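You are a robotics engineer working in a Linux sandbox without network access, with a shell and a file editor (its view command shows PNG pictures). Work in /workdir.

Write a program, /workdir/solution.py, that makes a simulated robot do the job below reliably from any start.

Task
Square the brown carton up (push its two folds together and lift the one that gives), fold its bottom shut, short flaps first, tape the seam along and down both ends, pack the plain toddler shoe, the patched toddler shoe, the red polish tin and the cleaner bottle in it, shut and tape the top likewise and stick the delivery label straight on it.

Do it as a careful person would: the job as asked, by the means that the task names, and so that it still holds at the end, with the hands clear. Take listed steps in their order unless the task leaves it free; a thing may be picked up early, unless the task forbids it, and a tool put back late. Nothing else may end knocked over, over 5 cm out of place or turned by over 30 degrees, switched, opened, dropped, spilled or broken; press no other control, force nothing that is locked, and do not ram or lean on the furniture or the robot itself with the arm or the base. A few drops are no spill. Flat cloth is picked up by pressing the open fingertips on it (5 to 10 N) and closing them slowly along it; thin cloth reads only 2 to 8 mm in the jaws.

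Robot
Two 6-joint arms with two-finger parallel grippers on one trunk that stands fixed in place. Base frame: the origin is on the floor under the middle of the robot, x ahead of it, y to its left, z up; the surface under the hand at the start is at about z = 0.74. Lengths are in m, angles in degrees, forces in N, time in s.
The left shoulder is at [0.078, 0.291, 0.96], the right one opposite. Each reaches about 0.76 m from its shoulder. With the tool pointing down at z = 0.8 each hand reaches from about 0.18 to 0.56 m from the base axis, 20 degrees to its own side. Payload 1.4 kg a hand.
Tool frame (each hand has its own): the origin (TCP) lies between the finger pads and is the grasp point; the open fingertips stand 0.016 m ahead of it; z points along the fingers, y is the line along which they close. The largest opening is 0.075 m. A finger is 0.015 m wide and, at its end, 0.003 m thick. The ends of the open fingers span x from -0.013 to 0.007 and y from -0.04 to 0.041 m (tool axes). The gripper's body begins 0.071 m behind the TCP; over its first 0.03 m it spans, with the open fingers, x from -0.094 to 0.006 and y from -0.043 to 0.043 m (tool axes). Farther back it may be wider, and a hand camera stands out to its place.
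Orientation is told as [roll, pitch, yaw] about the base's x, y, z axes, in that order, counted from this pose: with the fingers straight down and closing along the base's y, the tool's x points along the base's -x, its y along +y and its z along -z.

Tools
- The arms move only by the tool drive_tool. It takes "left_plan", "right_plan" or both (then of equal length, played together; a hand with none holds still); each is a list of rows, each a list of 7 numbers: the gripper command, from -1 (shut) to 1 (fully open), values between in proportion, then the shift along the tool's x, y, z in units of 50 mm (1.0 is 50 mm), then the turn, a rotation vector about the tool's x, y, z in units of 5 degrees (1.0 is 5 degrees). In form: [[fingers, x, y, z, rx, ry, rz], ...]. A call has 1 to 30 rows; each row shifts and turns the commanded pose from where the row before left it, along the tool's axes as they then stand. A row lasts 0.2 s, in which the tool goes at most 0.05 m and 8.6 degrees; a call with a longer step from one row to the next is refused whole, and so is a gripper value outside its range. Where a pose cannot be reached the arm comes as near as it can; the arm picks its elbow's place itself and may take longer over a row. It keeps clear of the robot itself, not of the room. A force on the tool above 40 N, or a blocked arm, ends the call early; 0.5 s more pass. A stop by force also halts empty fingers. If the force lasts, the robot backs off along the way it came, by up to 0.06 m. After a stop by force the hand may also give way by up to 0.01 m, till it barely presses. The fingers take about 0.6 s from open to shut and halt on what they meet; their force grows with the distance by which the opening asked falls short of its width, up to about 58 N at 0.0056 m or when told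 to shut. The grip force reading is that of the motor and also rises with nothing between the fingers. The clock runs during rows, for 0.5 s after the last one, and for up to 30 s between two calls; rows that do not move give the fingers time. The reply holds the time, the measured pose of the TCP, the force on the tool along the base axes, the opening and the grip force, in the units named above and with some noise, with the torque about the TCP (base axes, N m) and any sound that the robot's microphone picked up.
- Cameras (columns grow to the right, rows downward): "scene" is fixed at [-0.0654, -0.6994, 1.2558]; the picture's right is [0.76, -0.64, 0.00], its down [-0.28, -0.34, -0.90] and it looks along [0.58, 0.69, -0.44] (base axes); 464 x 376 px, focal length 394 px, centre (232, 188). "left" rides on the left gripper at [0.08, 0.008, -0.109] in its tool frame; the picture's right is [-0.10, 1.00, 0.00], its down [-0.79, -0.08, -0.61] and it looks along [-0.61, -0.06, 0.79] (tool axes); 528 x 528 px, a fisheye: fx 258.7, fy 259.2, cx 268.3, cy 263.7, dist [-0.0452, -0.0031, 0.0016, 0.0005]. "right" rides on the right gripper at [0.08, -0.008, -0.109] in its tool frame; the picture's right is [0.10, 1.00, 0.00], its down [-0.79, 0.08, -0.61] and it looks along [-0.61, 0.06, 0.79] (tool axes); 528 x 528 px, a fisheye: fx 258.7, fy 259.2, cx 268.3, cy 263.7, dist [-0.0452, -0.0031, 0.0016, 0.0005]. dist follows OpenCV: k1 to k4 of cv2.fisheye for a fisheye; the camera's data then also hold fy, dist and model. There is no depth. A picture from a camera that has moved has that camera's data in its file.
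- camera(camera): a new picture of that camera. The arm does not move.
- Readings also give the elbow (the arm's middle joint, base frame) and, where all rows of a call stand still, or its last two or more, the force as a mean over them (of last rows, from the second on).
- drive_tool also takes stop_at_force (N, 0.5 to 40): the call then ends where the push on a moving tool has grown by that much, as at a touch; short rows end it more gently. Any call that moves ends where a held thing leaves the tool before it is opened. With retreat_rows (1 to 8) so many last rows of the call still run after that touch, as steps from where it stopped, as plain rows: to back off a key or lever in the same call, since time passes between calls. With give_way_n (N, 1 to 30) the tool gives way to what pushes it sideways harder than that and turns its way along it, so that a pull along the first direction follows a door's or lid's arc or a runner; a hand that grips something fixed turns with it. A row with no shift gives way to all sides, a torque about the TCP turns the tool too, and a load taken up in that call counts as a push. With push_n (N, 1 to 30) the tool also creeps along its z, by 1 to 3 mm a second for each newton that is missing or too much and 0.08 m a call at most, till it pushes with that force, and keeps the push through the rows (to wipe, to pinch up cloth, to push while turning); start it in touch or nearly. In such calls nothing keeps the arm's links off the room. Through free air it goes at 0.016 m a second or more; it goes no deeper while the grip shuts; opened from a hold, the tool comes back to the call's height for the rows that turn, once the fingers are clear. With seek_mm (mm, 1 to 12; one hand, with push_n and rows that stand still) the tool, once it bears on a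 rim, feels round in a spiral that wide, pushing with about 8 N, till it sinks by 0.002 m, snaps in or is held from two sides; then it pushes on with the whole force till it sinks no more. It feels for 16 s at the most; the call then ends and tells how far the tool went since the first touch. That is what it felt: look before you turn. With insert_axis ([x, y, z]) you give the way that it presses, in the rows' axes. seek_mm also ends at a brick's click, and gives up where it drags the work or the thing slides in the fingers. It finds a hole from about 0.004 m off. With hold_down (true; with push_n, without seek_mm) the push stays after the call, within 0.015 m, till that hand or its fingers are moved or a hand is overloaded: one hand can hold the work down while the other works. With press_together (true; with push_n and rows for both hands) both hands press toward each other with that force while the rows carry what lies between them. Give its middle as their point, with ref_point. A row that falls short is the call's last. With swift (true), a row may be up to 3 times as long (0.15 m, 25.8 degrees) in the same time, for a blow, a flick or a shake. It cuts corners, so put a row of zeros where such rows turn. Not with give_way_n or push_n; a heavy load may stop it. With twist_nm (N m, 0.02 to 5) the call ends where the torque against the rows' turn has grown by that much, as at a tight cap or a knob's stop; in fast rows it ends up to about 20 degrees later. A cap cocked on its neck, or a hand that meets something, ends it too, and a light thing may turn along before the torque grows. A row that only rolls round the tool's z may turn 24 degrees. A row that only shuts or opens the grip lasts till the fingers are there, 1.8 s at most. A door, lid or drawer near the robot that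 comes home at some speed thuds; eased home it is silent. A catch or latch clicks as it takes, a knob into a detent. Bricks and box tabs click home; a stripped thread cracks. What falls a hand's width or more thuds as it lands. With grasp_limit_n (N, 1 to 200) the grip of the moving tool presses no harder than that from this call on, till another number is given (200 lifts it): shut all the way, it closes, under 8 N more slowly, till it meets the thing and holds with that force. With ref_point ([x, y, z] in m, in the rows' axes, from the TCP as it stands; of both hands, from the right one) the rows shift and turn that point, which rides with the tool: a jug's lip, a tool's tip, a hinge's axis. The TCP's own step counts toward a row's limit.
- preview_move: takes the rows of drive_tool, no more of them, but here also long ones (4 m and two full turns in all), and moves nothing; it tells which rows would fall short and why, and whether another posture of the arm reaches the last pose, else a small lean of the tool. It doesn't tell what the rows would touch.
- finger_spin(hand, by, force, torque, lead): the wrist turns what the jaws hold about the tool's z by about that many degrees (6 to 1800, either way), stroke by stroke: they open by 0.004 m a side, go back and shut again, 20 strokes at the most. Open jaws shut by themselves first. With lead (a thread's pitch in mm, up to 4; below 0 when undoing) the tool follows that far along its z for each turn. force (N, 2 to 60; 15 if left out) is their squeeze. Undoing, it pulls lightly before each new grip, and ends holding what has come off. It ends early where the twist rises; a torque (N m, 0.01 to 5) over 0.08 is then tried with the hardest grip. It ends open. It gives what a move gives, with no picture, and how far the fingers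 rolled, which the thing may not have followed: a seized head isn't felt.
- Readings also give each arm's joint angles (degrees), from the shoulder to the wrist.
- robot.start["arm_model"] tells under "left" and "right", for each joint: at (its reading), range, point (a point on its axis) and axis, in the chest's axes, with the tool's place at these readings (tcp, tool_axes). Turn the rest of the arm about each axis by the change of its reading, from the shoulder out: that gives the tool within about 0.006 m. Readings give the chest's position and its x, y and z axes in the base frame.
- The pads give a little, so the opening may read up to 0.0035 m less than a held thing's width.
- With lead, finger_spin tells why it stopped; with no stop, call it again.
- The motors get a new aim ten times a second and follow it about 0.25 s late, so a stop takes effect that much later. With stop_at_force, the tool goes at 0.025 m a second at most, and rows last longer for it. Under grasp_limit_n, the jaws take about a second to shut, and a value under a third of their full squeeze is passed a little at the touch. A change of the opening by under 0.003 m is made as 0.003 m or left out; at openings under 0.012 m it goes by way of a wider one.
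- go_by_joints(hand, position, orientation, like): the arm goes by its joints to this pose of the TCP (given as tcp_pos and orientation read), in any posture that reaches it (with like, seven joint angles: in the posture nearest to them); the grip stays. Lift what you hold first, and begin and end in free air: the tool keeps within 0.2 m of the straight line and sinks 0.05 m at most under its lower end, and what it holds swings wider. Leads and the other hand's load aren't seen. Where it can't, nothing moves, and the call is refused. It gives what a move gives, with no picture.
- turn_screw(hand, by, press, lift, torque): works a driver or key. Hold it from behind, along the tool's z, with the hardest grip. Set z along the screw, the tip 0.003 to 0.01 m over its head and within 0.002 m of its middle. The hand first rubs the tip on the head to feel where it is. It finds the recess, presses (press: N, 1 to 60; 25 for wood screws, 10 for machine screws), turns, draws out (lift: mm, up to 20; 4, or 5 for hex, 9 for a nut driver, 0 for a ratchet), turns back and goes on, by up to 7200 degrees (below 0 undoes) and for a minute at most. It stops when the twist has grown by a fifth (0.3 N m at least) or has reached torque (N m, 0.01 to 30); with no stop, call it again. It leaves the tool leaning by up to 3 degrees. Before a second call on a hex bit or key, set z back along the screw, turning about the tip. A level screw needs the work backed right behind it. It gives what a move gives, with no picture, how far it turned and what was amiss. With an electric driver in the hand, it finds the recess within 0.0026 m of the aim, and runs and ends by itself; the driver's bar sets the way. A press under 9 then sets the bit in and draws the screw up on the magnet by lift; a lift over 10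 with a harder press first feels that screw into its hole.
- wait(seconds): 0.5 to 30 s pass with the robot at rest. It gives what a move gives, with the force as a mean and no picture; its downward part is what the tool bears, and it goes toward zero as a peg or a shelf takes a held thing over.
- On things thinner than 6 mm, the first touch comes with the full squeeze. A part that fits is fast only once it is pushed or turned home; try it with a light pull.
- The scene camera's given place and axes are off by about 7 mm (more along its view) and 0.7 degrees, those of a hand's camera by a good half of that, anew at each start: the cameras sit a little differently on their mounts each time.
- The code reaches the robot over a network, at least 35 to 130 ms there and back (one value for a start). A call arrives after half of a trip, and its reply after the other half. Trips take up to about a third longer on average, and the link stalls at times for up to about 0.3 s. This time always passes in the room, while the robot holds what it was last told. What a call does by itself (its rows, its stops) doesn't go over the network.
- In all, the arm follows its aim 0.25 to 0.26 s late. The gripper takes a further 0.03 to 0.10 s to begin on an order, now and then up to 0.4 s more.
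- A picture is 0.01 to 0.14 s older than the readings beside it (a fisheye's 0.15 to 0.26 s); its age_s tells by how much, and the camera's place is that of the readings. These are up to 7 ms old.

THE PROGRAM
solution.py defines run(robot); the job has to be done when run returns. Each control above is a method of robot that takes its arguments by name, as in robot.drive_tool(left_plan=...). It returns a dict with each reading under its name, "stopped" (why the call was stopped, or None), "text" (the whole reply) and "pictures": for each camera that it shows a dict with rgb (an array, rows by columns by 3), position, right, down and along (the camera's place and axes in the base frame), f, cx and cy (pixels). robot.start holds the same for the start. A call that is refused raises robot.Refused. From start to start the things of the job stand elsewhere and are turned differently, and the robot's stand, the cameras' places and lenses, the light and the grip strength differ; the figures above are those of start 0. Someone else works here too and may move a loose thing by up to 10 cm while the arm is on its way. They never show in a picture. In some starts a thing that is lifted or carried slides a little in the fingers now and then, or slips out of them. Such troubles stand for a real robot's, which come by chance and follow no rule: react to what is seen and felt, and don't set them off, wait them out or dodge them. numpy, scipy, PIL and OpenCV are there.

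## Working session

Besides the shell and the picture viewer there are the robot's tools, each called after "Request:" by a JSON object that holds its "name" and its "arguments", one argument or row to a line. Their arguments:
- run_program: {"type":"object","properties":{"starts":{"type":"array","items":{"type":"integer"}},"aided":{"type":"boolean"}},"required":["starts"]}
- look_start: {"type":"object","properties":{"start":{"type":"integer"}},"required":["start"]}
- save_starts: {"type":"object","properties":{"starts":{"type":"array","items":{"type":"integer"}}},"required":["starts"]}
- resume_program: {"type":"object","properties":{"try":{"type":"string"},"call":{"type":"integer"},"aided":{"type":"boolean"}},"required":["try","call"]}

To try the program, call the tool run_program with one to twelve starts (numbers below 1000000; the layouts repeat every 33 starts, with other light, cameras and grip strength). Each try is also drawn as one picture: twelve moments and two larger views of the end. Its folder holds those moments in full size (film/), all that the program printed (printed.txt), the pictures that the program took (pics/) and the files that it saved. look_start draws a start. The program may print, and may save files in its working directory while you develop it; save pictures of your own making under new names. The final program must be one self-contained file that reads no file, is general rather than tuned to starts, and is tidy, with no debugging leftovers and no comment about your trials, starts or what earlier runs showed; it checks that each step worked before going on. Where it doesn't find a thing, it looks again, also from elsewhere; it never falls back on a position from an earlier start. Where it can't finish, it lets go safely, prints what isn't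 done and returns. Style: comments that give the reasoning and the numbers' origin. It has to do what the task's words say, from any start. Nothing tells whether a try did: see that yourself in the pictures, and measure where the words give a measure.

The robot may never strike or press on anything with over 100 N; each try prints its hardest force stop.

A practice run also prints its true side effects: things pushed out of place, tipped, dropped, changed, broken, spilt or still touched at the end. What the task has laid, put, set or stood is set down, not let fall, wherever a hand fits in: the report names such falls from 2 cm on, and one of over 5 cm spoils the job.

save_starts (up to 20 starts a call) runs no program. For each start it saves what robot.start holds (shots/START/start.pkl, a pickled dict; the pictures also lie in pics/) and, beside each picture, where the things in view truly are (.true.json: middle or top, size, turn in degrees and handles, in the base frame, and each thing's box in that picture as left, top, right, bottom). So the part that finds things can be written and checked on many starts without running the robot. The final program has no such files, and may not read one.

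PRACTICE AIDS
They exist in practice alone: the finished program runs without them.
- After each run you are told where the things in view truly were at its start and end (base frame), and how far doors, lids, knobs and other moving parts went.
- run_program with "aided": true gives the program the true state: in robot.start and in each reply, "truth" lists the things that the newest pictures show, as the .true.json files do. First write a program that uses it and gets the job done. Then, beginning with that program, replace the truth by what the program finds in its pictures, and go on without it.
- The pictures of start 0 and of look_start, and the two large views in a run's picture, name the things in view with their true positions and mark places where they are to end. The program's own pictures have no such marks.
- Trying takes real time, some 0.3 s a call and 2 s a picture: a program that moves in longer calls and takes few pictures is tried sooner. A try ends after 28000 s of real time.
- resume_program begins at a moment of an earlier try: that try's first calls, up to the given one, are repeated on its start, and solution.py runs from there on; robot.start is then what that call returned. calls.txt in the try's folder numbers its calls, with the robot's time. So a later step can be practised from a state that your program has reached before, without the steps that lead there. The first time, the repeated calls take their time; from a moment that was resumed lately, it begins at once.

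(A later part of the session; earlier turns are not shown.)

```bash
cd /workdir; cat src/kin.py src/cam.py src/rig.py
```

```text
import math
import numpy as np
import cv2
from scipy import ndimage, optimize
from scipy.spatial.transform import Rotation

UP = np.array([0.0, 0.0, 1.0])
TABLE_Z = 0.74
HANDS = ("left", "right")
SIDE = {"left": 1.0, "right": -1.0}
FINGERS_DOWN = np.diag([-1.0, 1.0, -1.0])  # the tool's axes at orientation [0, 0, 0]


def vec(*a):
    return np.array(a, float)


def unit(v):
    return np.asarray(v, float) / np.linalg.norm(v)


def rot(axis, deg):
    return Rotation.from_rotvec(unit(axis) * math.radians(deg)).as_matrix()


def rot_z(deg):
    return rot(UP, deg)


def wrap(deg):
    return (deg + 180.0) % 360.0 - 180.0


def heading(v):
    return math.degrees(math.atan2(v[1], v[0]))


def turn_between(r0, r1):
    """Rotation vector in degrees, in r0's axes, that takes r0 to r1."""
    return np.degrees(Rotation.from_matrix(r0.T @ r1).as_rotvec())


def from_rpy(rpy):
    return Rotation.from_euler("xyz", rpy, degrees=True).as_matrix() @ FINGERS_DOWN


def to_rpy(r):
    return Rotation.from_matrix(r @ FINGERS_DOWN).as_euler("xyz", degrees=True)


def tool_axes(z, x):
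    """Tool axes with the fingers along z and the camera's side (tool x) as near to x as may be."""
    z = unit(z)
    x = unit(np.asarray(x, float) - np.dot(x, z) * z)
    return np.column_stack([x, np.cross(z, x), z])


# Link lengths and joint ranges, read off robot.start["arm_model"].
SHOULDER_Z, SHOULDER_R, UPPER_ARM = 0.96, 0.02, 0.264
FOREARM = (0.245, 0.06)
WRIST_LINK, HAND_LENGTH, TCP_OFFSET = 0.074, 0.1663, 0.044
JOINT_LO = vec(-148, -88, 2, -88, 2, -118)
JOINT_HI = vec(173, 118, 175, 88, 178, 118)


def arm_base(hand):
    return vec(0.06, 0.3 * SIDE[hand], SHOULDER_Z)


def arm_frames(hand, q):
    """Points along the arm (shoulder, elbow, wrist pitch, wrist, TCP) and the tool's axes."""
    s, y = SIDE[hand], vec(0, 1, 0)
    r = rot_z(-s * q[0])
    shoulder = arm_base(hand) + r @ vec(SHOULDER_R, 0, 0)
    r = r @ rot(y, q[1])
    elbow = shoulder + r @ vec(0, 0, UPPER_ARM)
    r = r @ rot(y, q[2] - 90)
    pitch = elbow + r @ vec(FOREARM[0], 0, FOREARM[1])
    r = r @ rot(y, q[3])
    wrist = pitch + r @ vec(WRIST_LINK, 0, 0)
    r = r @ rot_z(s * (q[4] - 90)) @ rot(vec(1, 0, 0), -s * q[5])
    tcp = wrist + r @ vec(HAND_LENGTH, 0, -TCP_OFFSET)
    return [shoulder, elbow, pitch, wrist, tcp], r @ np.array([[0, 0, 1.0], [0, 1, 0], [-1, 0, 0]])


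def joints_for(hand, p, r):
    """Joint angles for a tool pose (elbow up, reaching forward), or None beyond the arm's length."""
    s = SIDE[hand]
    w = p - HAND_LENGTH * r[:, 2] - TCP_OFFSET * r[:, 0] - arm_base(hand)
    yaw = math.atan2(w[1], w[0])
    c, n = math.cos(yaw), math.sin(yaw)
    local = np.array([[c, n, 0], [-n, c, 0], [0, 0, 1.0]]) @ r
    z = local[:, 2]
    pitch = math.atan2(-z[2], z[0])
    if pitch < -math.pi / 2:
        pitch += 2 * math.pi
    swing = math.asin(max(-1.0, min(1.0, z[1])))
    out = math.hypot(w[0], w[1]) - SHOULDER_R - WRIST_LINK * math.cos(pitch)
    high = w[2] + WRIST_LINK * math.sin(pitch)
    span, fore = math.hypot(out, high), math.hypot(*FOREARM)
    bend = (span ** 2 - UPPER_ARM ** 2 - fore ** 2) / (2 * UPPER_ARM * fore)
    if abs(bend) >= 1:
        return None
    bend = math.acos(bend)
    q2 = math.atan2(out, high) - math.atan2(fore * math.sin(bend), UPPER_ARM + fore * math.cos(bend))
    q3 = bend + math.atan2(FOREARM[1], FOREARM[0])
    q4 = (pitch - q2 - q3 + 1.5 * math.pi) % (2 * math.pi) - math.pi
    below = vec(-math.sin(pitch), 0, -math.cos(pitch))
    roll = math.atan2(np.dot(np.cross(below, local[:, 0]), z), np.dot(below, local[:, 0]))
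    return np.degrees([-s * yaw, q2, q3, q4, math.pi / 2 + s * swing, -s * roll])


def joint_margin(hand, p, r):
    """Degrees left to the nearest joint stop at a tool pose; below 0 where it is out of reach."""
    q = joints_for(hand, p, r)
    if q is None:
        return -90.0
    # The elbow is straight at 14 degrees, which is a stop of its own.
    return float(min(np.min(q - JOINT_LO), np.min(JOINT_HI - q), (q[2] - 20) / 2))


class Picture:
    """A picture with its camera's lens and pose: maps between pixels and places."""

    def __init__(self, data):
        self.rgb = np.asarray(data["rgb"])
        self.p = np.array(data["position"], float)
        u, _, vt = np.linalg.svd(np.column_stack([data["right"], data["down"], data["along"]]))
        self.r = u @ vt
        self.f = vec(data["f"], data.get("fy", data["f"]))
        self.c = vec(data["cx"], data["cy"]) - 0.5
        self.k = np.array(data["dist"], float) if data.get("model") == "fisheye" else None

    def _bend(self, t):
        return t * (1 + sum(k * t ** (2 * i + 2) for i, k in enumerate(self.k)))

    def pixels(self, points):
        q = (np.asarray(points, float) - self.p) @ self.r
        if self.k is None:
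            return q[..., :2] / np.maximum(q[..., 2:], 1e-6) * self.f + self.c
        out = np.maximum(np.linalg.norm(q[..., :2], axis=-1, keepdims=True), 1e-12)
        return q[..., :2] / out * self._bend(np.minimum(np.arctan2(out, q[..., 2:]), 1.6)) * self.f + self.c

    def rays(self, pixels):
        q = (np.asarray(pixels, float) - self.c) / self.f
        if self.k is None:
            d = np.concatenate([q, np.ones_like(q[..., :1])], axis=-1)
            return d / np.linalg.norm(d, axis=-1, keepdims=True) @ self.r.T
        out = np.maximum(np.linalg.norm(q, axis=-1, keepdims=True), 1e-12)
        grid = np.linspace(0, 1.6, 400)
        t = np.interp(out, self._bend(grid), grid)
        return np.concatenate([q / out * np.sin(t), np.cos(t)], axis=-1) @ self.r.T

    def on_level(self, pixels, z):
        d = self.rays(pixels)
        return self.p + d * (z - self.p[2]) / np.minimum(d[..., 2:], -1e-3)


class Trouble(Exception):
    """A step did not work out."""


class Pose:
    """A place and axes in the base frame; for a hand also the force that it is to press with there."""

    def __init__(self, p, r=np.eye(3), push=(0, 0, 0)):
        self.p, self.r, self.push = np.array(p, float), np.array(r, float), np.array(push, float)

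    def __matmul__(self, other):
        return Pose(self.at(other.p), self.r @ other.r, self.push)

    def at(self, local):
        return np.asarray(local, float) @ self.r.T + self.p

    def local(self, points):
        return (np.asarray(points, float) - self.p) @ self.r

    def inverse(self):
        return Pose(-self.r.T @ self.p, self.r.T)

    def shifted(self, by):
        return Pose(self.p + by, self.r, self.push)

    def pressing(self, push):
        return Pose(self.p, self.r, push)

    def toward(self, other, share):
        turn = Rotation.from_rotvec(np.radians(turn_between(self.r, other.r)) * share).as_matrix()
        return Pose(self.p + (other.p - self.p) * share, self.r @ turn, self.push + (other.push - self.push) * share)


def tool_pose(hand, q):
    points, r = arm_frames(hand, q)
    return Pose(points[-1], r)


def give_under(hand, q, point, force):
    """Degrees by which each joint yields to a force on a point (tool frame) of the hand."""
    here = tool_pose(hand, q).at(point)
    levers = [(tool_pose(hand, q + 0.01 * step).at(point) - here) / math.radians(0.01) for step in np.eye(6)]
    return np.degrees(np.array(levers) @ force / JOINT_STIFFNESS)


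JOINT_STIFFNESS = vec(300, 1000, 1000, 13, 16, 11)  # N m / rad: torque readings over the joints' lag
FINGERTIP = vec(-0.004, 0, 0.016)


class Rig:
    """Moves the hands through true poses: the joints' offsets and their give are taken out on the way."""

    def __init__(self, robot):
        self.robot = robot
        self.reply = robot.start
        self.offset = {h: np.zeros(6) for h in HANDS}
        self.trim = {h: np.zeros(6) for h in HANDS}
        self.aim = {h: self.read_pose(h) for h in HANDS}
        self.goal = dict(self.aim)
        self.grip = {h: 1.0 for h in HANDS}
        self.load = {h: (0.0, FINGERTIP) for h in HANDS}  # the weight in the hand, and its middle
        self.point = {h: FINGERTIP for h in HANDS}  # where a push is applied

    def read_pose(self, hand):
        return Pose(self.reply[hand + "_tcp_pos"], from_rpy(self.reply[hand + "_orientation"]))

    def joints(self, hand):
        """The joint readings; the pose reading has more digits, so it is used where it can be."""
        read = self.read_pose(hand)
        q = joints_for(hand, read.p, read.r)
        return np.delete(self.reply[hand + "_joint angles"], 2) if q is None else q

    def pose(self, hand):
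        """Where the hand truly is."""
        return tool_pose(hand, self.joints(hand) + self.offset[hand])

    def force(self, hand):
        return np.array(self.reply.get(hand + "_mean force", self.reply[hand + "_ft_force"]), float)

    def opening(self, hand):
        return self.reply[hand + "_opening"]

    def _command(self, hand, goal):
        q = joints_for(hand, goal.p, goal.r)
        if q is not None:
            weight, middle = self.load[hand]
            lead = self.trim[hand] - self.offset[hand]
            if weight:
                lead = lead + give_under(hand, q, middle, weight * UP)
            if goal.push.any():
                lead = lead + give_under(hand, q, self.point[hand], goal.push)
            q = q + lead
        if q is None or np.any(q < JOINT_LO + 0.3) or np.any(q > JOINT_HI - 0.3):
            raise Trouble(f"the {hand} hand cannot reach {np.round(goal.p, 3)} {q}")
        return tool_pose(hand, q)

    def move(self, speed=0.15, spin=35.0, rest=0, **named):
        """Drive one hand or both through lists of poses, in step; other names go to drive_tool.

        Returns why the move was stopped, or None.
        """
        paths = {h: named.pop(h) for h in HANDS if h in named}
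        paths = {h: [self.goal[h]] + ([p] if isinstance(p, Pose) else list(p)) for h, p in paths.items()}
        legs = max(len(p) for p in paths.values()) - 1
        for path in paths.values():
            path += [path[-1]] * (legs + 1 - len(path))
        seconds = [max(max(np.linalg.norm(p[i + 1].p - p[i].p) / speed,
                           np.linalg.norm(turn_between(p[i].r, p[i + 1].r)) / spin,
                           np.linalg.norm(p[i + 1].push - p[i].push) / 10.0) for p in paths.values()) + 1e-6
                   for i in range(legs)]
        clock = np.concatenate([[0], np.cumsum(seconds)])
        places = np.interp(np.linspace(0, clock[-1], int(clock[-1] / 0.2) + 2)[1:], clock, np.arange(legs + 1))
        legs_at = np.minimum(places.astype(int), legs - 1)
        aims = {h: [self._command(h, path[i].toward(path[i + 1], s - i)) for i, s in zip(legs_at, places)]
                for h, path in paths.items()}
        for h, path in paths.items():
            aims[h] += [aims[h][-1]] * rest
            self.goal[h] = path[-1]
        return self._play(aims, named)

    def _play(self, aims, options):
        # A row may go 50 mm and 8.6 degrees; longer ones are split, for both hands alike.
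        rows = {h: [] for h in aims}
        for i in range(len(next(iter(aims.values())))):
            pairs = {h: (steps[i - 1] if i else self.aim[h], steps[i]) for h, steps in aims.items()}
            parts = 1 + int(max(max(np.linalg.norm(b.p - a.p) / 0.049, np.linalg.norm(turn_between(a.r, b.r)) / 8.4)
                                for a, b in pairs.values()))
            for h, (a, b) in pairs.items():
                rows[h] += [a.toward(b, (k + 1) / parts) for k in range(parts)]
        for first in range(0, len(next(iter(rows.values()))), 30):
            plans = {}
            for h, steps in rows.items():
                plans[h + "_plan"] = []
                for step in steps[first:first + 30]:
                    was = self.aim[h]
                    plans[h + "_plan"].append([self.grip[h], *(was.local(step.p) / 0.05).tolist(),
                                               *(turn_between(was.r, step.r) / 5).tolist()])
                    self.aim[h] = step
            self.reply = self.robot.drive_tool(**plans, **options)
            why = self.reply["stopped"] or ("fell short" if "short" in self.reply["text"] else None)
            if why:
                # The controller has taken the places that both hands got to as their new aims.
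                self.aim = {h: self.read_pose(h) for h in HANDS}
                self.goal.update({h: self.pose(h) for h in aims})
                return why
        return None

    def swing(self, **goals):
        """Free travel, straight in joint space, so that no joint passes its stop on the way."""
        paths = {}
        for h, goal in goals.items():
            self.trim[h] = np.zeros(6)
            now = self.goal[h]
            q0, q1 = joints_for(h, now.p, now.r), joints_for(h, goal.p, goal.r)
            if q1 is None:
                raise Trouble(f"the {h} hand cannot reach {np.round(goal.p, 3)}")
            paths[h] = [tool_pose(h, q0 + (q1 - q0) * s) for s in np.linspace(0, 1, 13)[1:]]
        return self.move(speed=0.21, spin=38.0, **paths)

    def settle(self, *hands, times=2):
        """In free air: lead the joints by what friction and sag have left them short of the goal."""
        for _ in range(times):
            for h in hands:
                miss = joints_for(h, self.goal[h].p, self.goal[h].r) - self.joints(h) - self.offset[h]
                self.trim[h] = np.clip(self.trim[h] + 0.8 * miss, -4, 4)
            self.move(**{h: self.goal[h] for h in hands})

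    def fingers(self, rows=3, **named):
        """Set the openings (in m; 0 shuts) of one hand or both."""
        aims = {}
        for h in HANDS:
            if h in named:
                self.grip[h] = float(np.clip(named.pop(h) / 0.0375 - 1, -1, 1))
                aims[h] = [self.aim[h]] * rows
        return self._play(aims, named)
```

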